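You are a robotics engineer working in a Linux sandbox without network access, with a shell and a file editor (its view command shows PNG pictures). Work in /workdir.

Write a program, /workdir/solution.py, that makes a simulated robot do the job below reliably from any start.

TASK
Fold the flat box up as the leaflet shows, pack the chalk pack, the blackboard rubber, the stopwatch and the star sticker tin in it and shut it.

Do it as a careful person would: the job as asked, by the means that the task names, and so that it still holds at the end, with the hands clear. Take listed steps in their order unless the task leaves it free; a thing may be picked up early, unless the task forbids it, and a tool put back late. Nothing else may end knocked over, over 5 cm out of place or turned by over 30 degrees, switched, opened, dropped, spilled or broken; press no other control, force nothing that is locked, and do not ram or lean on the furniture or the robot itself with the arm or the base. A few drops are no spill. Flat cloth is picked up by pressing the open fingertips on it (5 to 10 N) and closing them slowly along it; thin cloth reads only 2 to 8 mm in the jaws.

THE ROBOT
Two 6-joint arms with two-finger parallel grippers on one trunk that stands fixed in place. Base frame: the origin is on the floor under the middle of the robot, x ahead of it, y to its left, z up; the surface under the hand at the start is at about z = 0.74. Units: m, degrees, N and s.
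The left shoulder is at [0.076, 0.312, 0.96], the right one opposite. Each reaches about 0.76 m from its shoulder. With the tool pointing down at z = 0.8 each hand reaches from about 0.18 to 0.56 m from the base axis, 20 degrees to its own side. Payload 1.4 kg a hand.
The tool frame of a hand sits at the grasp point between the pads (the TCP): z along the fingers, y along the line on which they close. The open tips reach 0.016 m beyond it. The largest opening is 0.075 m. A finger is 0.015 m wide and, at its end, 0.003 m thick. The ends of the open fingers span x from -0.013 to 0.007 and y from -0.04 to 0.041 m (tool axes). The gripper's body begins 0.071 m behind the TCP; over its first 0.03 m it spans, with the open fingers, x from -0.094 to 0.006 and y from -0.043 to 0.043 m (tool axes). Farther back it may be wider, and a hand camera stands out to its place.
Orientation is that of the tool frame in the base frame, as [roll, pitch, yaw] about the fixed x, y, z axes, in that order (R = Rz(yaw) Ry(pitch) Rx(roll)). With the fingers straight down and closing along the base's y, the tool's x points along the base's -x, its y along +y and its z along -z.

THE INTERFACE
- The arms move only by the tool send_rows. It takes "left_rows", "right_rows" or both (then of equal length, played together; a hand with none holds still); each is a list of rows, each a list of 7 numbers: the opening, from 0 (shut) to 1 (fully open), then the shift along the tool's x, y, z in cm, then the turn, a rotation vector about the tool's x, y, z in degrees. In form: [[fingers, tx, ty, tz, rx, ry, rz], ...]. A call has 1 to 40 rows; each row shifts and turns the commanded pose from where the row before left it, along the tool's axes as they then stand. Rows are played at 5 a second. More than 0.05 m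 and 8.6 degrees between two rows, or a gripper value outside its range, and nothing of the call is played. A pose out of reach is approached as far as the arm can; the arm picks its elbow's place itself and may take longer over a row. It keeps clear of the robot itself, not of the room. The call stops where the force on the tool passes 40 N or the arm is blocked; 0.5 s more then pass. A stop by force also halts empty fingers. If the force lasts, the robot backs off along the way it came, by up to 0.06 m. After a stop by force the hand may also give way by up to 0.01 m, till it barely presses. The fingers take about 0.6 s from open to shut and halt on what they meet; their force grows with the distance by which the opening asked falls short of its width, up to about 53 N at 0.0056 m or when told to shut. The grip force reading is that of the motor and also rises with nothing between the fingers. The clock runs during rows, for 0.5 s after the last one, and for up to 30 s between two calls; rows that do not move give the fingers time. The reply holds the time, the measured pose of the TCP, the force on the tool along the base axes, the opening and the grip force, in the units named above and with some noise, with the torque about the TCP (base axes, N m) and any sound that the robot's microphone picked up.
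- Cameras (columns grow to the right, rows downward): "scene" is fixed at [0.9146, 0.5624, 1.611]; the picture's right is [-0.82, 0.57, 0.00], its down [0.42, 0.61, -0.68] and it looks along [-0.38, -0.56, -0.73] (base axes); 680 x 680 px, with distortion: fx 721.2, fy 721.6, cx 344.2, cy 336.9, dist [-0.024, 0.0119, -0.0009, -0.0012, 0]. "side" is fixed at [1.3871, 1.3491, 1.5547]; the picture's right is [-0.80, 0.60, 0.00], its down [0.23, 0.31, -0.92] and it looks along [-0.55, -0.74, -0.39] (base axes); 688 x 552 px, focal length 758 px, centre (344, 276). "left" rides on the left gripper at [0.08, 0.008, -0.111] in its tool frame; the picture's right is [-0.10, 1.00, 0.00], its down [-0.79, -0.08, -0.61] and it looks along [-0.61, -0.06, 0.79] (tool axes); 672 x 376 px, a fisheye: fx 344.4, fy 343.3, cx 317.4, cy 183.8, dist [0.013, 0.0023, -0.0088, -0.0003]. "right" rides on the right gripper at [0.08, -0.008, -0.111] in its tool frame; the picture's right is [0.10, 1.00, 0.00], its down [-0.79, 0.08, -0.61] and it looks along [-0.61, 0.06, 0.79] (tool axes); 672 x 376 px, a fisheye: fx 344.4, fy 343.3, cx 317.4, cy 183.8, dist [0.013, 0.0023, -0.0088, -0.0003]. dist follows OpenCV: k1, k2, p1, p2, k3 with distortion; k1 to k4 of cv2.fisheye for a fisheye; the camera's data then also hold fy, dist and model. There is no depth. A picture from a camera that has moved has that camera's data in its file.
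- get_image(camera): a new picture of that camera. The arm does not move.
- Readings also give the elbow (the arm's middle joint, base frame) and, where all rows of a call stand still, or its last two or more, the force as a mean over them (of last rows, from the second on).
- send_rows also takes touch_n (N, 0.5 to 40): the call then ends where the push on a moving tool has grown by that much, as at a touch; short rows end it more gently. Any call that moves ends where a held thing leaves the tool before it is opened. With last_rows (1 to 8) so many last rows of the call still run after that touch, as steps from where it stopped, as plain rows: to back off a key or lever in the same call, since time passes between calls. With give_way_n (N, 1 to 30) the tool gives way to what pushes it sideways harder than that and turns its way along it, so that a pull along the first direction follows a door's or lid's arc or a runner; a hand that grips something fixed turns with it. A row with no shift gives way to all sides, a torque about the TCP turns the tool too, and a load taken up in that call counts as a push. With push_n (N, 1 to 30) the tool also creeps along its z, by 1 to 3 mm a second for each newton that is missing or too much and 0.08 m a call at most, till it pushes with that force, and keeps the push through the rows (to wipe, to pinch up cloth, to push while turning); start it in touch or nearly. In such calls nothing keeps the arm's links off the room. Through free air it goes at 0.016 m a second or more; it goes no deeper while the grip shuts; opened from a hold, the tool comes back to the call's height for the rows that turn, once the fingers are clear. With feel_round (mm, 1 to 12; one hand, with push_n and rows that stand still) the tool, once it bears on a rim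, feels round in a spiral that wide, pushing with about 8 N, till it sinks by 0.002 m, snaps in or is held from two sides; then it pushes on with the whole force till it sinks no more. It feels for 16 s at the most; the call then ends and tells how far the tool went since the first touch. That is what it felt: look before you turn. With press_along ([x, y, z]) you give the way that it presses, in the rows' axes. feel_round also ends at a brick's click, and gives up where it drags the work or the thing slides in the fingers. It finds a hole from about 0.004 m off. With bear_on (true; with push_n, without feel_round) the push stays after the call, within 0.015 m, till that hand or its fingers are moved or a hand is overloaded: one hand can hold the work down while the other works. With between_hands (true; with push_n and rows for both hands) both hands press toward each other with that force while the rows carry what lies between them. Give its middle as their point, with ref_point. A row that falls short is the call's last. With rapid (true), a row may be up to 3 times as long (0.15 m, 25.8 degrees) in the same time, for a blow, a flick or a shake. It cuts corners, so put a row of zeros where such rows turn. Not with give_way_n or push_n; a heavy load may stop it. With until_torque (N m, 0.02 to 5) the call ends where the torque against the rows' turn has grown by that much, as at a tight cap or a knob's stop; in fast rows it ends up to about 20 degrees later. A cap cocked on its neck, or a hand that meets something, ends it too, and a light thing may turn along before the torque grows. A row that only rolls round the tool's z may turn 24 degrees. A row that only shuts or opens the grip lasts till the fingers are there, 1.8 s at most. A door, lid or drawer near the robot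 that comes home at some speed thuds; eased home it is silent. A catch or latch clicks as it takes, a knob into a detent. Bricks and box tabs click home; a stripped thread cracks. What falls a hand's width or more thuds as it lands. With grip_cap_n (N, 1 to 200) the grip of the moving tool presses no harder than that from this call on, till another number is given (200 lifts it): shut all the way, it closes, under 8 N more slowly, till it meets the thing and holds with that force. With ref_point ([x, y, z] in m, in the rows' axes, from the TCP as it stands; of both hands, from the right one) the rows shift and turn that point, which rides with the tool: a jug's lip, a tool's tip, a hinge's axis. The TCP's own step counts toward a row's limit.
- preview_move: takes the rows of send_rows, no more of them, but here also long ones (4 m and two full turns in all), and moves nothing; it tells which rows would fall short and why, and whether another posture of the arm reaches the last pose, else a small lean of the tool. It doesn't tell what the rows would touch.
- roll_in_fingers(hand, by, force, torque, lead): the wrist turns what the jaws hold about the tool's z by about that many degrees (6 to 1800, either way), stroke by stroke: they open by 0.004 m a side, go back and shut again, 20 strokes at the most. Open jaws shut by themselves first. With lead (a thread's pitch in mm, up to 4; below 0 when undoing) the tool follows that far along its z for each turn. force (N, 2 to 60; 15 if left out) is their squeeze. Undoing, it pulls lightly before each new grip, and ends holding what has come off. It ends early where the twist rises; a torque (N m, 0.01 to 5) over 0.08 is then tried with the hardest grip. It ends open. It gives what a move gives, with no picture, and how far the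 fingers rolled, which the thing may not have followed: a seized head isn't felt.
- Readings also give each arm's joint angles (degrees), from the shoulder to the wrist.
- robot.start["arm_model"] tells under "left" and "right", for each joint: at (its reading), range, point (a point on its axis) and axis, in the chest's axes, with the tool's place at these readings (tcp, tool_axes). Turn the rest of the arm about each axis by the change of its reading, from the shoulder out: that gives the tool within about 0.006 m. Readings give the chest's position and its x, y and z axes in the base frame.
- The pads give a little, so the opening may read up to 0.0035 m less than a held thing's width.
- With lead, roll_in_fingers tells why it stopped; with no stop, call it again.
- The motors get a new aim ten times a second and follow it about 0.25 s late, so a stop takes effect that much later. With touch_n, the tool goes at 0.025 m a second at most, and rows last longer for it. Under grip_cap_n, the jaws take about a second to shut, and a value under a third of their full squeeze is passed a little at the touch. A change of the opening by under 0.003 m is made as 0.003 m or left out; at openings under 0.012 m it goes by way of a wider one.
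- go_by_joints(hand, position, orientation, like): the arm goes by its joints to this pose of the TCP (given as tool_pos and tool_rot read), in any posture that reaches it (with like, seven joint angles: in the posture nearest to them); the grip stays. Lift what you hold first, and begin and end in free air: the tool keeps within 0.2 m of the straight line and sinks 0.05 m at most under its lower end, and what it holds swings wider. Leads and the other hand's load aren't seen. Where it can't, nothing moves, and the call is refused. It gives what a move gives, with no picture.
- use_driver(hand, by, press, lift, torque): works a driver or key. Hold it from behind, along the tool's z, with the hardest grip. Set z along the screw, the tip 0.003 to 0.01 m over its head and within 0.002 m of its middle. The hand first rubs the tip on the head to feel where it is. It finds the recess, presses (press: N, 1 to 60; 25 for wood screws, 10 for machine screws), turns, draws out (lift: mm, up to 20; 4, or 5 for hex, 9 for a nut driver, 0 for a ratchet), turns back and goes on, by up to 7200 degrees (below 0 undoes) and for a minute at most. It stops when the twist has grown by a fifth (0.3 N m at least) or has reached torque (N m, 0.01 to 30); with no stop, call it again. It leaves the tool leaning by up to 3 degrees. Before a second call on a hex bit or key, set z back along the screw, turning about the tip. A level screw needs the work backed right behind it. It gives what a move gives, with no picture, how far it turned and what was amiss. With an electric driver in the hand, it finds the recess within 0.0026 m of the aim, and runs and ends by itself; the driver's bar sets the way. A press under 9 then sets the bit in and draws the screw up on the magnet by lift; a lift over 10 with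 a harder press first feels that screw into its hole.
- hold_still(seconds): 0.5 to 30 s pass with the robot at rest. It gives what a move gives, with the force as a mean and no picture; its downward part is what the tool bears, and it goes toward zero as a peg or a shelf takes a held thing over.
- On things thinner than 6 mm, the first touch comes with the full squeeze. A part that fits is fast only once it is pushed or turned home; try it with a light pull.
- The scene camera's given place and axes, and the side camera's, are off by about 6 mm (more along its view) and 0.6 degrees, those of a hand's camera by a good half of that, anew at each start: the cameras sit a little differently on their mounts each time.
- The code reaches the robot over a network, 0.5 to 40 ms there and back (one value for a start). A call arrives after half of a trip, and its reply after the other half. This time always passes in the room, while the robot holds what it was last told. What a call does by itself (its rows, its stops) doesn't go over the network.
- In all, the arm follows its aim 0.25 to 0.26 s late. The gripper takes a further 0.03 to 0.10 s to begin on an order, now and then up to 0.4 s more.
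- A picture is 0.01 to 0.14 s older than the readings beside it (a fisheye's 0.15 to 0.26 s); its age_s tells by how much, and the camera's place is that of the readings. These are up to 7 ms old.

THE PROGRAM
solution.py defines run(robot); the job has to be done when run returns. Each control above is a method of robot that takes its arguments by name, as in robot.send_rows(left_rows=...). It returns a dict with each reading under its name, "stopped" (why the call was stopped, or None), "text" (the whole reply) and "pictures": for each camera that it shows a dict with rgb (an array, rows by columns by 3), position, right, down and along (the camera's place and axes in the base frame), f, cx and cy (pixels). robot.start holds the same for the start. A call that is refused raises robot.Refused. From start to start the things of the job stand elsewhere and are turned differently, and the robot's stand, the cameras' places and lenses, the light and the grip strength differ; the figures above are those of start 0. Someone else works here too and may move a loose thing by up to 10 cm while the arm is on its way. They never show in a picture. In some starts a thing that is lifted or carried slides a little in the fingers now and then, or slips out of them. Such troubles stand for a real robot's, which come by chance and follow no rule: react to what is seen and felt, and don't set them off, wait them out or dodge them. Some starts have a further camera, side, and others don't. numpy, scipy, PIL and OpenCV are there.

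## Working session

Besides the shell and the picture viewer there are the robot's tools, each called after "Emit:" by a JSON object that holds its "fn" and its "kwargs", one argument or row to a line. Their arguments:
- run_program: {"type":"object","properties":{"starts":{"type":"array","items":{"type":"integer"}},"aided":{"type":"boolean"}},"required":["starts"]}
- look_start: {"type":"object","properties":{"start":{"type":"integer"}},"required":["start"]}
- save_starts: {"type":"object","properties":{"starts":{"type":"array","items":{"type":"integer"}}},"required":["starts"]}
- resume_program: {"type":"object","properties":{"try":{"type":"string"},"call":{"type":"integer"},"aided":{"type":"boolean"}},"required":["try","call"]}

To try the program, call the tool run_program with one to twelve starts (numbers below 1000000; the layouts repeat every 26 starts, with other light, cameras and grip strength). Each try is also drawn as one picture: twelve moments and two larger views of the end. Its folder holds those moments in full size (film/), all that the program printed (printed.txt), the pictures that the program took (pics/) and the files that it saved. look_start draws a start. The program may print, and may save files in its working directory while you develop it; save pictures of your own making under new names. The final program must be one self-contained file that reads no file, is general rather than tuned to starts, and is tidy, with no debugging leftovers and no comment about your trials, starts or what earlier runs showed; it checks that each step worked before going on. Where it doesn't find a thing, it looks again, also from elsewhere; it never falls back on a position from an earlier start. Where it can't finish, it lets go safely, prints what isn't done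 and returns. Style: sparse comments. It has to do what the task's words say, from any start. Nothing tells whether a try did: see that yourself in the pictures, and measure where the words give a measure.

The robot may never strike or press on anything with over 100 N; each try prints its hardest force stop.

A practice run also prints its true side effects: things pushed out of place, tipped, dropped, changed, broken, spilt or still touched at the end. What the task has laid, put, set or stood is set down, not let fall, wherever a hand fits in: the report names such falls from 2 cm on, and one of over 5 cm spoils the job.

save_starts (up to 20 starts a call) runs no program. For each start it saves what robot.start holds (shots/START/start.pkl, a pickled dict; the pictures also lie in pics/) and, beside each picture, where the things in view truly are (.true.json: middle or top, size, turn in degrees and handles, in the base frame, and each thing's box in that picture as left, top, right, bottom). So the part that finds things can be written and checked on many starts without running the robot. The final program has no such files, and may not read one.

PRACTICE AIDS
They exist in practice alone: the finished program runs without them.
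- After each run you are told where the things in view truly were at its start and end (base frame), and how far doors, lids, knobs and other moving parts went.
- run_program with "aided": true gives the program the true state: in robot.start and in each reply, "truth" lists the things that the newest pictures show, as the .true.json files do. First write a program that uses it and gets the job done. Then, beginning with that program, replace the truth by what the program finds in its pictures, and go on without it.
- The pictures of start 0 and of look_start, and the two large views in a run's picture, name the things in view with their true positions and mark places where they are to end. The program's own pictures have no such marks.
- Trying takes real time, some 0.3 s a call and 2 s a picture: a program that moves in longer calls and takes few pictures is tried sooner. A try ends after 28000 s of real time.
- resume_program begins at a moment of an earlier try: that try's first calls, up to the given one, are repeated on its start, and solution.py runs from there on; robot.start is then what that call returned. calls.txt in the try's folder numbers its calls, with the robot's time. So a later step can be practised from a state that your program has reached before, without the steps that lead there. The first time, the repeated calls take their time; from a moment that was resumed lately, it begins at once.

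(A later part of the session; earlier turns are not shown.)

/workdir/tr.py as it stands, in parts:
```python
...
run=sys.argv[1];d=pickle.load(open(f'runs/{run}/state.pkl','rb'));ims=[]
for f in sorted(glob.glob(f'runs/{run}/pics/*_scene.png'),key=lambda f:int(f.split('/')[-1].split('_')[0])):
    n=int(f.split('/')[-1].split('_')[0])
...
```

```bash
cd /workdir; cat lid.py
```

```text
# ---------------------------------------------------------------- back wall and lid

BACK_PLACE = (0.388, -0.12, -124)
FLAP_PLACES = {'right wing': (0.37, -0.115, -128), 'tuck': (0.365, -0.09, -160), 'left wing': (0.362, -0.088, -82)}
LAST_PLACE = (0.355, -0.095, -113)
POISED, BENT, NEARLY_SHUT, ON_WALL = 116, 130, 157, 166  # angles of the lid from the table
PINCH_TIME = 1  # leaves the tuck just far enough over square to pass the front wall
WINGS_IN = {'back': (91, 0), 'left wing': (88, 0), 'right wing': (88, 0)}
SHUT = {**WINGS_IN, 'lid': (91, 0), 'tuck': (100, 0)}
AJAR = {**WINGS_IN, 'lid': (72, 8), 'tuck': (100, 0)}
OPEN = {'back': (52, 15), 'lid': (32, 15), 'tuck': (100, 10), 'left wing': (72, 8), 'right wing': (72, 8)}


def swung(box, angle, share=0.77):
    """The box with its lid at this angle from the table; the back wall takes a share of the change till it is upright."""
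    back = min(90, box.angles['back'] + (angle - swing(box)) * share)
    return box.folded({'back': back, 'lid': angle - back})


def clear(arm, paths, stages, skip=()):
    """How far each path keeps the hand, its pads apart, from the box as it stands at each of its aims."""
    balls = Sweep(arm, [aim for path in paths for aim in path]).balls[:, ABOVE_PADS].reshape(len(paths), len(stages), -1, 3)
    return np.min([(stage.distance(balls[:, i], skip) - RADII[ABOVE_PADS]).min(1) for i, stage in enumerate(stages)], 0)


def astride(box, first_lean, last_lean):
    """The right hand astride the lid's edge: one fingertip behind the lid, the other so far out and ahead of it."""
    def at(angle, out=52, ahead=30, force=(0, 0, 0)):
        lean, width = np.interp(angle, [60, 115], [first_lean, last_lean]), np.hypot(out, ahead) * MM
        R = box.R @ turn(Y, 12) @ turn(X, lean) @ attitude(180 + np.degrees(np.arctan2(out, ahead)))
        down = -box.R @ rising(max(angle, 90 + lean), Y)[0] * 0.056
        return Aim(swung(box, angle).point((68, 298.5, 0), 'lid') + down, R, width, box.R @ force, TIP + (0.007, width / 2, 0))
    return at


def on_left_wing(box, flip, out, lean):
    """The left hand's shut fingertips on the outer face of the left wing."""
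    def at(angle, wing, force=0):
        z = box.R @ unit(np.r_[np.tan(np.radians([out, lean])), -1])
        x = unit(np.cross(box.R @ X, z)) * flip
        tip = swung(box, angle).folded({'left wing': wing}).point((-117, 250, -2.5), 'left wing')
        return Aim(tip, np.column_stack([x, np.cross(z, x), z]), 0, box.R @ X * force)
    return at


class Lidder(Folder):
    seated = False  # the fingertip has felt the lid go all the way down

    def with_front_held(self, options, stages):
        return self.teamwork(options, lambda arm, worker, _: self.front_holder(arm, worker, stages))

    def raise_back(self):
        """Lift the box by its front to get a finger under a wing, and fold up the back wall with the lid."""
        box = self.box
        ups = [box.folded({'back': min(a, 90), 'lid': max(a - 90, 0)}) for a in np.linspace(min(swing(box) + 23, 50), 115, 9)]
        downs = [box.folded({'back': back, 'lid': 13}) for back in (90, 70, 50, 37)]

        def plan(y, lean, trail):
            def at(stage, force=0):
                z = box.R @ attitude(0, lean, np.interp(swing(stage), [65, 115], [0, trail]))[:, 2]
                _, along, inward = stage.frame('lid')[0].T
                across = unit(np.cross(along, z))
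                tip = stage.point((138, y, 0), 'lid') + 0.04 * (z - max(z @ inward, 0) * inward)
                return Aim(tip, np.column_stack([np.cross(across, z), across, z]), SPAN, force * across, TIP - Y * SPAN / 2)

            up = [at(ups[0])] + [at(stage, 3) for stage in ups]
            down = [at(stage, force) for stage, force in zip(downs, (1.5, 1, 0, 0))]
            return up[0].but(box.R @ X * 0.042), up, down + [backed(down[-1], 0.07)]

        options = []
        for y, lean, trail in product((210, 240), (48, 42), (0, 15, 30)):
            beside, up, down = parts = plan(y, lean, trail)
            gap = clear(self.right, [up[1:]], ups, ['right wing'])[0]
            options.append((self.right, [beside, *up[1::2], down[-1]], max(-gap, 0) + 4e-4 * (48 - lean) + 1e-4 * trail, parts))
        room, arm, (beside, up, down), grip = self.with_front_held(options, [ups[-2]])
        yield room
        self.approach({self.left: backed(grip, 0.05), arm: beside.but(0.05 * Z)})
        take(self.left, grip)
        arm.move(beside)
        held = slack(self.left.aim)
        self.left.move(about(held, box.point((0, -86.5, 0)), box.R @ X, 8).but(0.03 * Z))
        arm.move(up[0])
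        self.expect({'back': (40, 25), 'lid': (12, 10)})
        self.left.move(held, held.but(force=-12 * Z))
        arm.move(*up)
        self.bot.wait(8)
        arm.move(*down)
        let_go(self.left)

    def fold_flap(self, name):
        """Take a wing or the tuck flap by its faces and bend it well over, swinging the lid where that makes room."""
        box, now, out = self.box, self.box.angles[name], PANELS[name][1]
        arm = self.left if 'left' in name else self.right
        if name == 'tuck':
            spots, along, slants, swings = [(-20, 318), (20, 318)], X, range(30, 106, 15), (-20, 0, 20)
        else:
            spots, along, slants, swings = [(117 * out[0], y) for y in (225, 250)], Y, (40, 55, 70, 90), (0, 20, 40)
        grips = []
        for spot, slant, flip in product(spots, slants, (1, -1)):
            z = -heading(slant)[:2] @ [along, out]
            grips.append(((*spot, MID), np.column_stack([np.cross(flip * Z, z), flip * Z, z])))
        options = []
        for top, change in product((136, 128, 119), swings):
            stages = [swung(box, swing(box) + change * t, 0.7).folded({name: now + (top - now) * t})
                      for t in np.linspace(0, 1, 6)]
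            stages.append(box.folded({name: SET * top}))
            paths = [[stage.aim(*grip, name=name) for stage in stages] for grip in grips]
            for grip, path, gap in zip(grips, paths, clear(arm, paths, stages, [name])):
                cost = 5e-5 * abs(change) + 4e-4 * (136 - top) + 2 * max(-0.001 - gap, 0)
                ends = [backed(path[i], 0.035, width=0.05) for i in (0, -1)]
                options.append((arm, path[::2] + path[5:6] + ends, cost, (grip, top, change)))
        room, _, (grip, top, change), hold = self.with_front_held(options, [swung(box, swing(box) + max(swings))])
        yield room

        def at(angle, share):
            return swung(box, swing(box) + change * share, 0.7).folded({name: angle}).aim(*grip, name=name)

        first = at(now, 0).but(width=0.05)
        self.approach({arm: backed(first, 0.035), self.other(arm): backed(hold, 0.05)})
        take(self.other(arm), hold, 6)
        lid = {'back': (box.angles['back'], 8), 'lid': (box.angles['lid'], 6)}
        self.expect({name: (now, 45 if self.goes['setback'] else 20), **lid})
        take(arm, first)
        self.expect({name: (SET * top, 45), **lid})
        arm.move(*[at(now + (top - now) * t, t) for t in np.linspace(0, 1, 16)])
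        self.bot.wait(20)
        arm.move(*[at(top * (SET + (1 - SET) * t), t) for t in np.linspace(1, 0, 7)])
        let_go(arm, 40, 0.035)
        let_go(self.other(arm))

    def crease_tuck(self):
        """Get astride the flap's crease and pinch the flap flat on the lid, so that it will pass the front wall."""
        box, start = self.box, swing(self.box)

        def plan(camera, x, top, slant):
            R = box.R @ turn(X, top - 90) @ attitude(camera, slant, 180)
            behind = -np.sign(box.R @ rising(top, Y)[1] @ R[:, 1]) * Y

            def at(angle, depth, width=75):
                tip = swung(box, angle).point((x, 300, -1), 'lid') - box.R @ rising(max(angle, top), Y)[0] * depth * MM
                return Aim(tip, R, width * MM, at=TIP + behind * width * MM / 2)

            up = [backed(at(start - 4, 22), 0.06)] + [at(angle, 16) for angle in np.linspace(start - 4, top + 40, 7)]
            down = [at(top + more, depth, width) for more, depth, width in
                    ((40, 15, 62), (40, 15, 50), (40, 15, 38), (30, 18, 34), (18, 24, 30), (8, 31, 25), (0, 42, 21), (0, 48, 21))]
            away = [at(top, 46, 30), at(top, 44, 50), at(top - 4, 36), at(start, 20), at(start - 3, -20)]
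            return up, down, away

        options = []
        for camera, x, top, slant in product((0, 180), (-40, 0, 40), (54, 61), (-15, 0, 15, 30)):
            up, down, away = parts = plan(camera, x, top, slant)
            options.append((self.right, up[:2] + up[3::2] + down[2::5] + away[-1:], 5e-4 * (top - 54) + 1e-4 * abs(slant), parts))
        room, arm, (up, down, away), hold = self.with_front_held(options, [swung(box, 99)])
        yield room
        self.approach({arm: up[0], self.left: backed(hold, 0.05)})
        take(self.left, hold, 6)
        self.expect({'tuck': (100, 30), 'back': (41, 12), 'lid': (12, 12)})
        arm.move(*up, step=0.015, persist=1)
        arm.move(*down, step=0.006, persist=1)
        arm.move(*widths(down[-1].but(p=down[-1].tcp, at=(0, 0, 0)), 0, 0, 0, 0), grip_cap_n=200, persist=2)
        self.bot.wait(PINCH_TIME)
        self.goes['pinch'] += 0.0045 < arm.width < 0.013  # two layers of card
        arm.move(*away, persist=2)
        let_go(self.left)

    def shut_lid(self):
        """Push the lid over with a fingertip while two others keep its wings in, and press it home."""
        box, left, right, start = self.box, self.left, self.right, swing(self.box)
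        options = []
        for first_lean, last_lean in product((0, 12, 24), (0, 10)):
            push = astride(box, first_lean, last_lean)
            late = [push(POISED, 29, 34), push(NEARLY_SHUT, 29, 40), push(182, 52, 0, -20 * Z)]
            early = [push(start - 6).but(HOVER), push(start - 6), push(90), push(BENT)]
            room = min(margins(right, [late], self.around)[0], 0.02)
            options.append((right, early, 1e-4 * (first_lean + 2 * last_lean) - room, (push, late, room)))
        if start > BENT:
            push = min(options, key=lambda option: option[2])[3][0]
            yield from self.ease_in(push)
            return self.press_home(push)
        held_room, _, (push, late, room), stop = self.teamwork(options, lambda arm, worker, _: self.backstop(arm, worker))
        wings = [on_left_wing(box, *choice) for choice in product((1, -1), (15, 25), (0, 15, 30))]
        paths = [[wing(POISED, 74).but(-0.035 * box.R @ X), wing(POISED, 92, 4), wing(NEARLY_SHUT, 92, 4)] for wing in wings]
        rooms = np.minimum(margins(left, paths, self.around, Sweep(right, late[:2])), 0.02)
        best = np.argmax(rooms - [1.5e-4 * lean_of(path[0]) for path in paths] + self.whims(len(paths)))
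        yield min(held_room, room, rooms[best])
        self.approach({right: push(start - 6).but(HOVER), left: backed(stop, 0.04)})
        self.bot.move({left: [stop], right: [push(start - 6)]})
        self.expect(OPEN)
        try:
            self.bend_lid(push, start)
            self.go({left: paths[best][0]})
            self.swing_over(push, wings[best])
        except Again:
            self.draw_back(push)
            raise
        self.press_home(push)

    def from_front(self, y, z):
        return [self.box.aim((x, y, z), attitude(camera, lean, toward))
                for x, camera, lean, toward in product((0, 30), range(0, 360, 30), (25, 35, 45), (-100, -125, -150))]

    def backstop(self, arm, worker):
        """Where shut fingertips before the front wall keep the box from sliding while the lid comes over, and their room."""
        stops = self.from_front(-95, 22)
        room = margins(arm, [[stop, backed(stop, 0.04)] for stop in stops], self.around, worker)
        sweep = Sweep(arm, stops)
        room = np.min([room, sweep.gap_from(self.box, ABOVE_PADS) + 0.012]
                      + [sweep.gap_from(swung(self.box, a), skip=FRONT) - 0.004 for a in (110, 120, BENT)], 0)
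        best = np.argmax(np.minimum(room, 0.02) - [1e-4 * lean_of(stop) for stop in stops])
        return stops[best], room[best]

    def ease_in(self, push):
        """Push the tuck off the top of the front wall while a fingertip bears on the lid."""
        left, right, back = self.left, self.right, -0.04 * self.box.R @ Y
        bear, pokes = push(ON_WALL, 52, 0, -3 * Z), self.from_front(-62, 62)
        rooms = margins(left, [[poke.but(back), poke] for poke in pokes], self.around, Sweep(right, [bear]))
        best = np.argmax(np.minimum(rooms, 0.02) + [3e-4 * lean_of(poke) for poke in pokes] + self.whims(len(pokes)))
        yield rooms[best]
        poke = pokes[best]
        self.approach({right: push(swing(self.box) - 10, 52, 0).but(0.03 * Z), left: poke.but(back)})
        self.expect(AJAR, SHUT, OPEN)
        left.settle(0.003)
        right.move(bear, step=0.008)
        left.move(poke.but(force=2 * self.box.R @ Y), step=0.004)
        right.move(push(ON_WALL + 4, 52, 0, -4 * Z), step=0.004)
        left.move(poke.but(back), poke.but(1.5 * back + 0.04 * Z))

    def lid_angle(self):
        """The lid's angle from the table, by the fingertip behind it."""
        _, y, z = self.box.local(self.right.tip(self.right.aim.at))
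        return np.degrees(np.arctan2(z - 50, y - 88)) % 360

    def bend_lid(self, push, start):
        """Crease the lid while the box can't slide, so that it takes little force from then on."""
        self.right.busy = True
        self.right.move(*[push(a, force=a / 45 * rising(a, Y)[1]) for a in np.linspace(start, BENT, 8)], step=0.015)
        self.bot.wait(8)
        self.right.move(push(POISED))
        self.box = swung(self.box, POISED)
        self.left.move(backed(self.left.aim, 0.04))

    def swing_over(self, push, wing):
        left, right, outward = self.left, self.right, -self.box.R @ X
        self.bot.move({right: [push(POISED, 40, 32)], left: [wing(POISED, 74)]})
        for a in range(POISED, 183, 7):
            ahead, force = np.interp(a, [POISED, NEARLY_SHUT], [32, 40]), 2 * rising(a, Y)[1] * (a > POISED) - 3.5 * X - Z
            level = min(a, self.lid_angle() + 7, NEARLY_SHUT)
            self.bot.move({right: [push(a, 29, ahead, force)], left: [wing(level, 95, 4.5)]}, persist=2)
            if self.lid_angle() > NEARLY_SHUT - 5:
                away = [slack(left.aim).but(by) for by in (0.03 * outward, 0.06 * outward + 0.02 * Z)]
                onto = [push(NEARLY_SHUT + 3, 40, 36, -3 * Z), push(NEARLY_SHUT + 5, 52, 0, -4 * Z)]
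                self.bot.move({right: onto, left: away}, persist=2)
                return
        raise Again('the lid jams')

    def draw_back(self, push):
        """Let the lid swing open against the fingertip."""
        self.left.move(slack(self.left.aim).but(self.box.R @ [-0.025, -0.01, 0.01]), persist=1)
        angles = np.linspace(min(self.lid_angle(), NEARLY_SHUT), 45, 8)
        self.right.move(*[push(a) for a in angles], push(45).but(HOVER), persist=1)
        self.right.busy = False
        self.expect(OPEN)

    def press_home(self, push):
        self.expect(SHUT, AJAR, OPEN)
        for a, weight in ((ON_WALL, 5), (171, 8), (176, 12)):
            self.right.move(push(a, 52, 0, -weight * Z), step=0.004, persist=1)
        if self.lid_angle() > 172:
            self.right.move(push(182, 52, 0, -20 * Z), step=0.004, persist=1)
            self.bot.wait(15)
        self.seated = 0.03 < self.right.tip(self.right.aim.at)[2] - TABLE < 0.05
        self.right.move(*lift_off(self.right))

    def is_creased(self, now):
        return self.goes['pinch'] > (0 if now['tuck'] > 94 else 1)

    def lid_flaps(self):
        self.achieve('folding up the back wall', self.raise_back, lambda now: now['back'] + now['lid'] > 42, BACK_PLACE)
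        for name, place in FLAP_PLACES.items():
            self.achieve(f'folding in the {name}', lambda: self.fold_flap(name), lambda now: now[name] > 63, place)
            if name == 'tuck':
                self.achieve('creasing the tuck', self.crease_tuck, self.is_creased, place)

    def close(self):
        self.achieve('shutting the lid', self.shut_lid, lambda now: self.seated and now['back'] + now['lid'] > 176.5, LAST_PLACE)
```

```bash
cd /workdir; cat pack.py
```

```text
# ---------------------------------------------------------------- the things to pack


def redness(view):
    """Near 0 for wood, card, the tray and all that is grey; green is below 0."""
    tint = view.soft @ [1, -2, 1] / (view.soft.sum(-1) + 15)
    return tint - np.median(tint)


def solid(mask):
    return 2.0 * ndimage.binary_fill_holes(cv2.morphologyEx(mask.astype(np.uint8), cv2.MORPH_CLOSE, np.ones((5, 5))))


def shows_red(view):
    return solid(redness(view) > 0.14)


def shows_green(view):
    return solid(redness(view) < -0.1)


def shows_white(view):
    least = view.soft.min(-1)
    bright = least > 1.5 * np.median(least[view.warm | is_blue(view.soft)])
    return solid(bright & (least > 0.68 * cv2.dilate(least, np.ones((13, 13)))))


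def shows_tan(view):
    """Wood that is brighter than the tray, the table or the shadows beside it. Grey tells nothing."""
    tan, red = view.warm & (np.abs(redness(view)) < 0.12), np.log(view.soft[..., 0] + 10)
    known = 1.0 * (tan | is_blue(view.soft))
    usual = cv2.GaussianBlur(red * known, (0, 0), 14) / (cv2.GaussianBlur(known, (0, 0), 14) + 1e-6)
    return np.where(known, tan * np.clip(1 + (red - usual) / 0.07, 0, 2), 1)


ITEMS = {
    'star sticker tin': Thing((50, 50, 19), shows_red, is_round=True),
    'stopwatch': Thing((50, 50, 18), shows_white, is_round=True, patch=(0.92, 18)),
    'blackboard rubber': Thing((90, 42, 21), shows_tan, patch=(1, 15)),
    'chalk pack': Thing((88, 48, 20), shows_green),
}
SLOTS = dict(zip(ITEMS, [(55, 35), (54, -27), (-37, 36), (-37, -28)]))
TRAY_FLOOR = 0.004
LEANS = np.array([-20, -10, 0, 10, 19, 28, 36, 44])
LIFT, STAND_OFF = 0.066 * Z, 0.068
PAD = np.array([-0.003, 0, 0.0075])


def crown_of(watch, view):
    """The stopwatch's hand points at its crown, which the fingers have to spare."""
    angles = np.arange(0, 360, 6)
    points = watch.origin + 0.018 * Z + np.array([heading(a) for a in angles])[:, None] * np.arange(7, 19)[:, None] * MM
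    return angles[np.nan_to_num(sample(view.rgb[..., 1], view.project(points)).mean(1), nan=255).argmin()]


def riding(thing, old, new):
    turned = new.yaw - old.yaw
    return thing.at(new.origin + turn(Z, turned) @ (thing.origin - old.origin), thing.yaw + turned)


def reach_to(arm, thing):
    return np.hypot(*(thing.origin - [0.06, 0.3 * arm.side, 0])[:2])


def working_places(blank):
    """The box as it will stand while it is folded."""
    def at(place, folds):
        return blank.at((*place[:2], TABLE), place[2]).folded(folds)

    sides = {'left side': 90, 'right side': 90}
    return [between(blank, at(SIDES_PLACE, {}), 0.6), at(SIDES_PLACE, {}), at(EARS_PLACE, sides), at(FRONT_PLACE, sides),
            at(FLAP_PLACES['left wing'], {name: 90 for name in LOCKED} | {'back': 40, 'lid': 5, 'left back ear': 90})]


def grasps(arm, thing, twists, play, obstacles):
    """For each lean, the grip across the thing that leaves most room, and that room."""
    cameras = [thing.yaw + twist + flip for twist in twists for flip in (0, 180)]
    width = (thing.size[1] + play) * MM
    aims = [Aim(thing.origin + (12.5 + 0.08 * abs(lean)) * MM * Z, attitude(camera, lean, camera), width, at=PAD)
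            for lean in LEANS for camera in cameras]
    paths = [[aim, aim.but(LIFT), backed(aim, STAND_OFF * (play > 10))] for aim in aims]
    room = margins(arm, paths, obstacles).reshape(len(LEANS), -1)
    return [aims[i * len(cameras) + k] for i, k in enumerate(room.argmax(1))], room.max(1)


def rim_grips(tray):
    grips = []
    for side, along, flip, lean in product(range(4), range(-80, 81, 40), (90, -90), (-15, 0, 15, 30, 42)):
        spot = turn(Z, 90 * side) @ [tray.size[side % 2] / 2 - 2, along, TRAY_FLOOR / MM]
        camera = tray.yaw + 90 * side + flip
        lowest = TIP + X * np.interp(lean, [-9, 9], [-0.007, 0.007])
        grips.append(Aim(tray.point(spot), attitude(camera, lean, camera), 0.026, at=lowest))
    return grips


class Packer(Lidder):
    def __init__(self, robot):
        super().__init__(robot)
        self.loose, self.packed, self.tray_home = {}, {}, None

    def floor_under(self, p):
        if (np.abs(self.box.local(p)[:2]) < [100, 85]).all():
            return TABLE + 0.003
        return TABLE + TRAY_FLOOR * (self.tray.distance(p * [1, 1, 0] + (TABLE + 0.006) * Z) == 0)

    def spot(self, name, view, near, *radii):
        """The item as the view shows it, if it does; the nearer to where it is expected, the less is asked."""
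        guess = ITEMS[name].at([*near.origin[:2], TABLE + TRAY_FLOOR], near.yaw)
        for radius in radii:
            thing, score = guess.found([view], radius)
            self.note(name, score)
            if score > min(0.38 + 0.7 * radius, 0.52) and self.table.support(thing.origin) > -0.03:
                yaw = crown_of(thing, view) if name == 'stopwatch' else thing.yaw
                return thing.at([*thing.origin[:2], self.floor_under(thing.origin)], yaw)
        return None

    def take_stock(self, wanted):
        """Find the tray and what is still to be packed; look from elsewhere till the wanted item is among it."""
        self.stand_aside(self.tray.outline())
        view = self.scene_view()
        self.tray = self.tray.found([view], 0.2, 40)[0]
        spotted = {name: self.spot(name, view, self.tray, 0.11, 0.3) for name in ITEMS if name not in self.packed}
        self.loose = {name: thing for name, thing in spotted.items() if thing and (name != wanted or self.goes[name] % 4 < 3)}
        for attempt in range(6 * bool(wanted)):
            if wanted in self.loose:
                return
            arm, near = self.arms[attempt % 2], (self.tray, self.box)[attempt // 2 % 2]
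            with suppress(Again):
                for aim in self.viewpoints(arm, self.tray.at(near.origin, near.yaw).outline())[:1]:
                    self.go({arm: aim})
                    thing = self.spot(wanted, self.hand_view(arm), near, 0.11, 0.22)
                    self.loose.update({wanted: thing} if thing else {})
        if wanted and wanted not in self.loose:
            self.goes[wanted] = 0
            raise Again(f'the {wanted} is not to be seen')

    def slot(self, name):
        return ITEMS[name].at(self.box.point((*SLOTS[name], 3)), self.box.yaw)

    def puts(self, arm, name):
        twists = range(0, 180, 20) if ITEMS[name].is_round else [0]
        return grasps(arm, self.slot(name), twists, 7, [Grown(thing, -0.008) for thing in [self.box, *self.packed.values()]])

    def picks(self, arm, name, loose):
        twists = range(-40, 41, 20) if name == 'stopwatch' else range(0, 180, 20) if ITEMS[name].is_round else [0]
        others = [thing for other, thing in {**loose, **self.packed}.items() if other != name]
        return grasps(arm, loose[name], twists, 20, [self.table] + [Grown(thing, -0.008) for thing in [self.box, *others]])

    def transfer(self, name, loose, puts):
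        """The best way to take the item to its slot: its room, the arm, the grip and the put."""
        options = []
        for arm, (ends, end_room) in puts.items():
            starts, room = self.picks(arm, name, loose)
            room = np.min([room, end_room, np.interp(LEANS, [28, 36, 44], [1, 0.004, 0])], 0)
            i = np.argmax(np.minimum(room, 0.02) - 2e-4 * np.abs(LEANS))
            options.append((room[i], arm, starts[i], ends[i]))
        return max(options, key=lambda option: option[0])

    def tray_path(self, goal):
        """The best way to slide the tray to the goal by its rim: its room, the arm and the path."""
        stages = [between(self.tray, goal, t) for t in np.linspace(0, 1, 5)]
        grips, options = rim_grips(self.tray), []
        for arm in self.arms:
            ends = np.array([[inverse(arm.side, aim.tcp, aim.R)[1] for aim in (grip, carried(grip, self.tray, goal))]
                             for grip in grips])
            own = [grips[i] for i in np.argsort(-ends.min(1))[:30]]
            paths = [[carried(grip, self.tray, stage) for stage in stages] for grip in own]
            whole = [path + [path[0].but(0.04 * Z), path[-1].but(0.04 * Z)] for path in paths]
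            room = margins(arm, whole, [self.box, self.table])
            room = np.min([room] + [Sweep(arm, own).gap_from(thing) + 0.006 for thing in self.loose.values()], 0)
            i = np.argmax(np.minimum(room, 0.02) - [2e-4 * lean_of(grip) for grip in own])
            options.append((room[i], arm, paths[i]))
        return max(options, key=lambda option: option[0])

    def tray_fits(self, goal, gap=0.025):
        stages = [between(self.tray, goal, t) for t in (0, 0.25, 0.5, 0.75, 1)]
        gaps = [tray_gap(stage, edge_points(self.box)) for stage in stages]
        return (self.table.support(goal.origin) > 0.075 and self.table.distance(goal.outline()).min() > 0.01
                and goal.outline()[:, 0].min() > 0.18 and gaps[-1] > gap and min(gaps) > min(gaps[0] - 0.004, 0.6 * gap))

    def tray_goals(self, near):
        """Places for the tray ever farther from a given one, each with a measure of how far."""
        for effort in np.linspace(0, 1.7, 3000) ** (1 / 3):
            x, y, turned = unit(self.chance.normal(size=3)) * effort * [0.25, 0.25, 110]
            yield effort, near.at(near.origin + [x, y, 0], near.yaw + turned)

    def handier_tray(self, wanted):
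        """A place for the tray from which the wanted item, and as many others as may be, can be packed."""
        names = sorted(self.loose, key=lambda name: name != wanted)
        puts = {name: {arm: self.puts(arm, name) for arm in self.arms} for name in names}
        puts = {name: {arm: put for arm, put in own.items() if put[1].max() > 0} for name, own in puts.items()}
        best, tried = (-np.inf, None), 0
        for effort, goal in self.tray_goals(self.tray):
            loose = {name: riding(thing, self.tray, goal) for name, thing in self.loose.items()}
            if best[0] > 0.014 * len(names) - 0.01 * effort or tried > 120:
                break
            if min(max(reach_to(arm, thing) for thing in loose.values()) for arm in self.arms) < 0.59 and self.tray_fits(goal):
                tried += 1
                rooms = np.array([self.transfer(name, loose, puts[name])[0] if puts[name] else -1 for name in names])
                score = np.clip(rooms, -0.004, 0.014).sum() + 3 * min(rooms[0] - 0.006, 0) - 0.01 * effort
                if score > best[0]:
                    score += 3 * min(self.tray_path(goal)[0] - 0.008, 0)
                    best = max(best, (score, goal if effort else None), key=lambda b: b[0])
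        return best[1]

    def tray_aside(self):
        """A place for the tray, if it stands where the box is to be folded."""
        needed = np.concatenate([edge_points(box) for box in working_places(self.box)])
        if tray_gap(self.tray, needed) < 0.012:
            goals = ((effort, goal) for effort, goal in self.tray_goals(self.tray)
                     if tray_gap(goal, needed) > 0.035 and self.tray_fits(goal))
            handy = sorted(islice(goals, 150), key=lambda option: option[0] + 12 * max(reach_to(self.left, option[1]) - 0.5, 0))
            return max((goal for _, goal in handy[:25]), key=lambda goal: min(self.tray_path(goal)[0], 0.01), default=None)

    def tray_back(self):
        """The next place for the tray on its way home, unless it is there."""
        def astray(tray):
            return np.hypot(np.linalg.norm(tray.origin - self.tray_home.origin), 0.002 * wrap(tray.yaw - self.tray_home.yaw))

        if astray(self.tray) < 0.026:
            self.tray_home = None
            return None
        return next((goal for _, goal in self.tray_goals(self.tray_home) if astray(goal) < 0.8 * astray(self.tray)
                     and self.tray_fits(goal, 0.006) and self.tray_path(goal)[0] > 0.002), None)

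    def slide_tray(self, goal):
        room, arm, path = self.tray_path(goal)
        self.note('tray', room, *(goal.origin - self.tray.origin)[:2], (goal.yaw - self.tray.yaw) / 1000)
        self.go({arm: path[0].but(0.04 * Z)}, *self.loose.values())
        before, views = self.tray, [self.scene_view(), self.hand_view(arm)]
        self.tray = before.found(views, 0.12, 40 if self.tray_home else 90)[0]
        if np.linalg.norm(before.outline() - self.tray.outline(), axis=1).max() > 0.012 or room < -0.008:
            raise Again('the tray is not to be had this way')
        self.tray_home = self.tray_home or self.tray
        grip = carried(path[0], before, self.tray).but(force=-3 * Z)
        arm.move(slack(grip).but(0.02 * Z))
        arm.move(slack(grip), step=0.003, persist=1)
        take(arm, grip)
        path = [carried(grip.but(width=0), self.tray, between(self.tray, goal, t)) for t in np.linspace(0, 1, 9)]
        self.tray = goal
        arm.follow(*path, path[-1], path[-1], step=0.012, degrees=4, most=6)
        arm.relax()
        arm.aim = arm.aim.but(p=arm.tip(arm.aim.at))
        let_go(arm, 24, 0.05)

    def holds(self, arm, name):
        return arm.width > 0.7 * ITEMS[name].size[1] * MM

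    def pick_up(self, arm, name, pick):
        """Check with the hand's camera that the item is still there, and close gently on it."""
        before, view = self.loose[name], self.hand_view(arm)
        thing = self.spot(name, view, before, 0.03)
        turned = 0 if before.is_round or not thing else wrap(thing.yaw - before.yaw, 180)
        if not thing or np.linalg.norm(thing.origin - before.origin) > 0.025 or abs(turned) > 15:
            raise Again(f'the {name} has moved')
        pick = carried(pick, before, thing.at(thing.origin, before.yaw + turned))
        arm.move(backed(pick, 0.045))
        arm.move(pick, pick, step=0.012)
        arm.settle()
        if arm.tip(PAD)[2] > pick.p[2] + 0.006:
            raise Again('the fingers have landed on something')
        # A hand that is higher than it reads has also seen the item too near: feel for the floor and correct both.
        arm.move(pick.but(-0.01 * Z), step=0.004)
        ray, too_high = thing.point(thing.size * Z) - view.pose[0], np.clip(pick.p[2] - 0.003 - arm.tip(PAD)[2], 0, 0.008)
        self.note('high', too_high)
        arm.move(pick.but(ray * too_high / -ray[2]))
        arm.settle()
        arm.move(*widths(arm.aim, *[0] * 8), grip_cap_n=12)
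        if not self.holds(arm, name):
            raise Again('the fingers are empty')
        arm.load = (thing.outline() - pick.tcp) @ pick.R
        return arm.aim

    def carry_low(self, arm, goal, others):
        """Keep the load just clear of the walls and over the table, in case it slips."""
        start, line = arm.aim, joint_line(arm, arm.aim, goal)
        shares, aside = np.linspace(0, 1, len(line)), unit(np.cross(goal.p - start.p, Z))
        other = Sweep(self.other(arm), [self.other(arm).aim])
        for up, out, late in product((0, 0.025, 0.06, 0.1), (0, 0.03, -0.03, 0.07, -0.07, 0.11, -0.11), (1, 2, 0.6)):
            path = [goal.but(p=start.p + (goal.p - start.p) * t + (up * Z + out * aside) * np.sin(np.pi * t ** late), R=aim.R)
                    for t, aim in zip(shares, line)]
            room = margins(arm, [[aim] for aim in path], [self.box, *self.around, *others], other)
            if room.min() > min(0.012, room[0] - 0.003, room[-1] - 0.003):
                return arm.move(*path, step=0.03)
        self.go({arm: goal}, *others)

    def set_down(self, arm, put, may_rest_high=False):
        held = put.but(width=0)
        arm.move(held.but(0.015 * Z), step=0.015)
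        arm.move(held, held.but(force=-2 * Z), step=0.006)
        if arm.tip(PAD)[2] > put.p[2] + 0.014 and not may_rest_high:
            raise Again('something is in the way')
        width = arm.width / MM
        arm.load = arm.load[:0]
        arm.move(*widths(held, width - 2, width + 4, *[width + 9] * 3), put.but(0.025 * Z, width=(width + 9) * MM), step=0.012)
        arm.move(arm.aim.but(p=put.p + LIFT), grip_cap_n=200)
        return width

    def pack_item(self, name):
        puts = {arm: self.puts(arm, name) for arm in self.arms}
        yield np.sort(puts[self.left if self.tray.origin[1] > -0.1 else self.right][1])[-3]
        self.take_stock(name)
        room, arm, pick, put = self.transfer(name, self.loose, puts)
        if room < 0.005 and self.floor_under(self.loose[name].origin) == TABLE + TRAY_FLOOR and self.goes['tray'] < 4:
            self.goes['tray'] += 1
            goal = self.handier_tray(name)
            if goal:
                return self.slide_tray(goal)
        self.goes[name] += 1
        if room < -0.008:
            raise Again(f'no room to take the {name}')
        self.note(name, room, lean_of(pick) / 1000)
        others = [self.loose[other] for other in self.loose if other != name]
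        self.go({arm: backed(pick, STAND_OFF), self.other(arm): parking(self.other(arm))[0]}, *self.loose.values())
        pick = self.pick_up(arm, name, pick)
        try:
            arm.move(pick.but(0.02 * Z), pick.but(LIFT), step=0.012)
            self.carry_low(arm, put.but(LIFT, width=0), others)
            self.confirm({arm: arm.aim}, *others)
            if self.set_down(arm, put) > 0.7 * ITEMS[name].size[1]:
                self.packed[name] = self.slot(name)
        except Again:
            if len(arm.load) and self.holds(arm, name):
                arm.move(arm.aim.but(p=[*arm.aim.p[:2], max(arm.aim.p[2], pick.p[2] + LIFT[2])]), persist=1)
                self.carry_low(arm, pick.but(LIFT), others)
                self.set_down(arm, pick, may_rest_high=True)
            raise
        finally:
            arm.load = arm.load[:0]

    def shift_tray(self, next_place):
        for _ in range(6):
            try:
                self.take_stock(None)
                goal = next_place()
                if not goal:
                    return
                self.slide_tray(goal)
            except Again as reason:
                self.note(reason)
                self.free_hands()

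    def prepare(self):
        self.survey()
        self.shift_tray(self.tray_aside)

    def pack(self):
        for name in ITEMS:
            self.achieve(f'packing the {name}', lambda: self.pack_item(name), lambda _: name in self.packed, LAST_PLACE, 10)
        self.kept_free = self.tray_home and Grown(self.tray_home, 0.012)

    def withdraw(self):
        with suppress(GiveUp, Again, self.bot.robot.Refused):
            self.free_hands()
            if self.tray_home:
                self.shift_tray(self.tray_back)
        with suppress(Again, self.bot.robot.Refused):
            self.go({arm: parking(arm)[0] for arm in self.arms})
```

View /workdir/runs/115_start151/film.png

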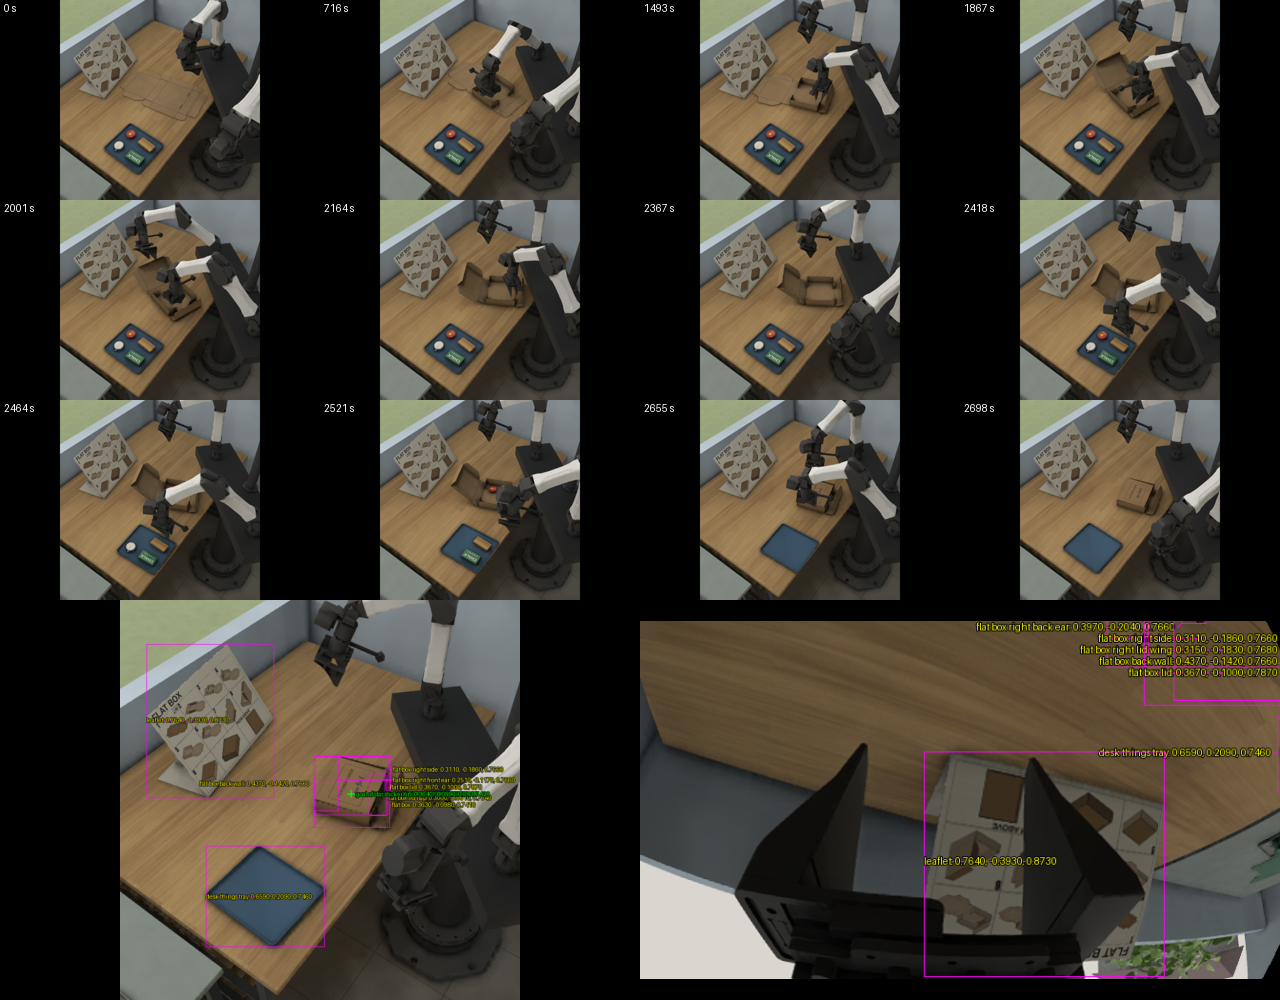

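View /workdir/runs/115_start152/film.png

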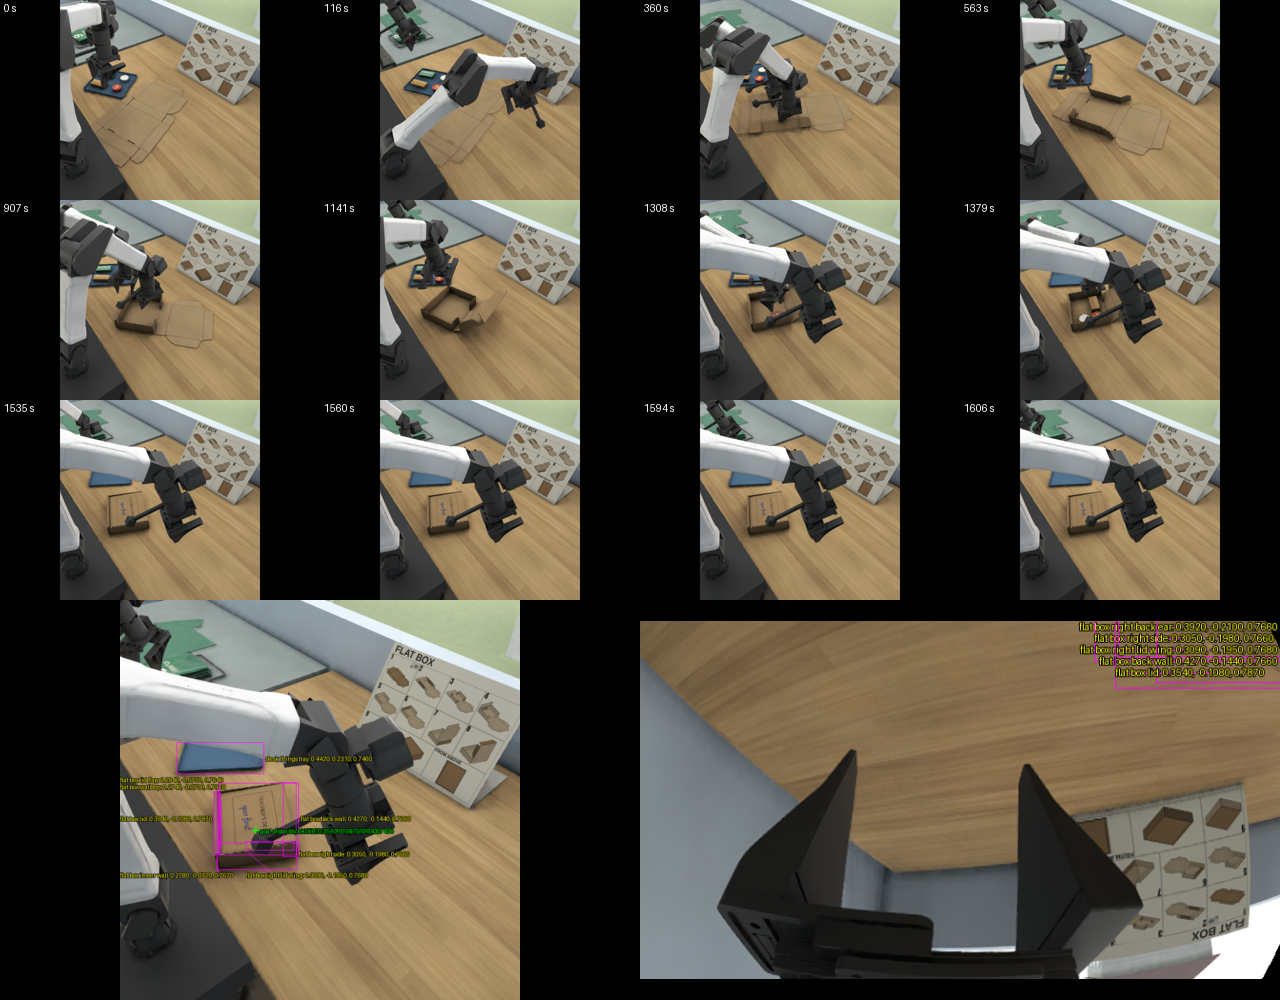

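View /workdir/runs/115_start174/film.png

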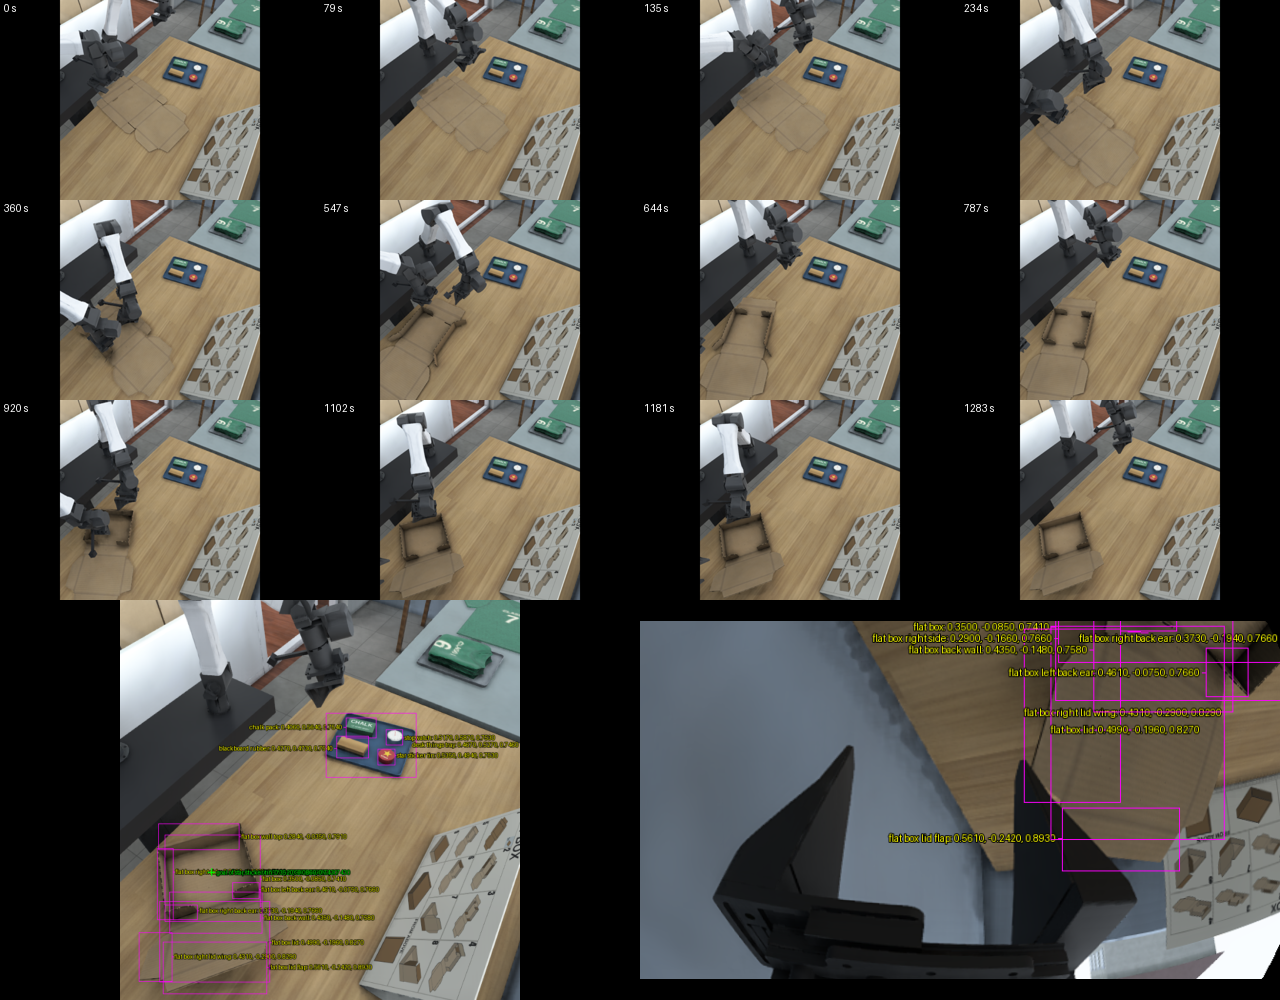

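```bash
cd /workdir; cat sheet.py | head -40; cat mem.py; for r in 151 152 174; do echo == $r; ls runs/115_start$r/pics/*_scene.png | xargs -n1 basename | sed 's/_scene.png//' | sort -n | tr '\n' ' '; echo; done; ls runs/115_start151/pics | head -12; ls runs/115_start151/film
```

```text
import sys,pickle,glob,numpy as np,cv2
from PIL import Image
from tl import project
run=sorted(glob.glob('runs/*'))[-1] if len(sys.argv)<2 or sys.argv[1]=='-' else sorted(glob.glob('runs/'+sys.argv[1]+'*'))[-1]
log=pickle.load(open(run+'/log.pkl','rb'))
sel=[log[int(a)] for a in sys.argv[2:]] or log[-9:]
ims=[]
for e in sel:
    c=e['pic'];im=c['rgb']
    if e['cam'] in('scene','side'):
        t=e['truth'].get('flat box');p=np.array(t['centre'] if t else e.get('centre',[.36,-.14,.74]))+[0,0,.04];u=project(c,p);s=c['f']/np.linalg.norm(p-c['position'])*.19
        M=np.array([[188/s,0,336-u[0]*188/s],[0,188/s,188-u[1]*188/s]]);im=cv2.warpAffine(im,M,(672,376),flags=cv2.INTER_CUBIC)
    im=(255*np.clip(im/np.percentile(im,99),0,1)**.8).astype(np.uint8)
    cv2.putText(im,f"{log.index(e) if 0 else ''}#{e['n']} {e['cam']} {e.get('tag','')}",(5,20),0,.6,(255,255,0),2);ims.append(cv2.resize(im,(560,313),interpolation=cv2.INTER_AREA))
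w=3 if len(ims)>4 else 2
while len(ims)%w: ims.append(ims[0]*0)
Image.fromarray(np.vstack([np.hstack(ims[j:j+w]) for j in range(0,len(ims),w)])).save('v/a.png');print(run,[(i,e['n'],e['cam'][:2]) for i,e in enumerate(log)] if len(log)<30 else len(log))
"""replay a run's survey pictures through solution.py with mock arms: peak memory"""
import sys,glob,json,time,resource,numpy as np,cv2
from tl import load
exec(open('/workdir/solution.py').read())
m=open('/workdir/mock2.py').read();exec(m[m.index('def rpy'):m.index('BENDS=')])
run_=sys.argv[1];st=int(run_.split('start')[1])
def pic(f):
    d=json.load(open(f[:-3]+'json'));d['rgb']=cv2.imread(f)[...,::-1].copy();return d
fs=sorted(glob.glob(f'/workdir/runs/{run_}/pics/*.png'),key=lambda f:int(f.split('/')[-1].split('_')[0]))
peak=lambda:resource.getrusage(0).ru_maxrss//1024
class R(Mock):
    def __init__(s):
        Mock.__init__(s,st%26);s.start=dict(s.start,pictures={c:pic(f'/workdir/runs/{run_}/pics/000_{c}.png') for c in('scene','left','right')})
        s.q={c:[f for f in fs if f.endswith(c+'.png') and '/000_' not in f] for c in('scene','left','right')}
    def get_image(s,camera): return dict(pictures={camera:pic(s.q[camera].pop(0))},text='')
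def wrapf(name):
    f=globals()[name]
    def g(*a,**k):
        t=time.time();r=f(*a,**k);print(name,'%.1fs'%(time.time()-t),rss(),peak());return r
    globals()[name]=g
for n in('search_roughly','calibrate','Table'): wrapf(n)
print('base',rss());job=Packer(R())
for a in job.arms: a.mount=Arm(type('B',(),dict(reply=load(st%26))),a.name).mount
job.survey();print('survey',rss(),peak(),job.box.origin,job.box.yaw,job.tray.origin,job.tray.yaw)
== 151
000 005 103 109 136 145 180 189 196 232 252 261 288 297 321 332 359 370 383 414 423 448 467 496 515 583 602 751 775 792 851 870 927 936 991 1000 1015 1045 1075 1105 1135 1154 1173 1192 1211 1230 1249 1279 1309 1328 1356 1365 1384 1412 1423 1438 1457 1476 1495 1514 1533 1552 1574 1596 1618 1629 1653 1662 1677 1686 1705 1714 1737 1746 1769 1778 1801 1810 1833 1842 1865 1874 1906 1915 1934 1943 1946 1971 1980 2013 2022 2025 2050 2059 2094 2103 2138 2147 2184 2243 2260 2263 2292 
== 152
000 005 104 110 113 144 165 189 213 237 267 305 316 352 371 397 427 436 464 495 526 555 585 604 662 681 711 742 763 791 817 828 851 881 890 909 918 949 958 993 1002 1033 1042 1083 1102 1159 1176 1179 1190 1193 1204 1207 1218 1221 1232 1235 1246 1249 
== 174
000 006 103 109 130 155 186 216 236 272 281 315 335 367 386 417 426 457 466 491 500 530 550 630 649 679 698 717 747 777 788 816 846 878 
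000_left.json
000_left.png
000_right.json
000_right.png
000_scene.json
000_scene.png
000_side.json
000_side.png
005_scene.json
005_scene.png
010_left.json
010_left.png
00_0s.png
01_716s.png
02_1493s.png
03_1867s.png
04_2001s.png
05_2164s.png
06_2367s.png
07_2418s.png
08_2464s.png
09_2521s.png
10_2655s.png
11_2698s.png
```

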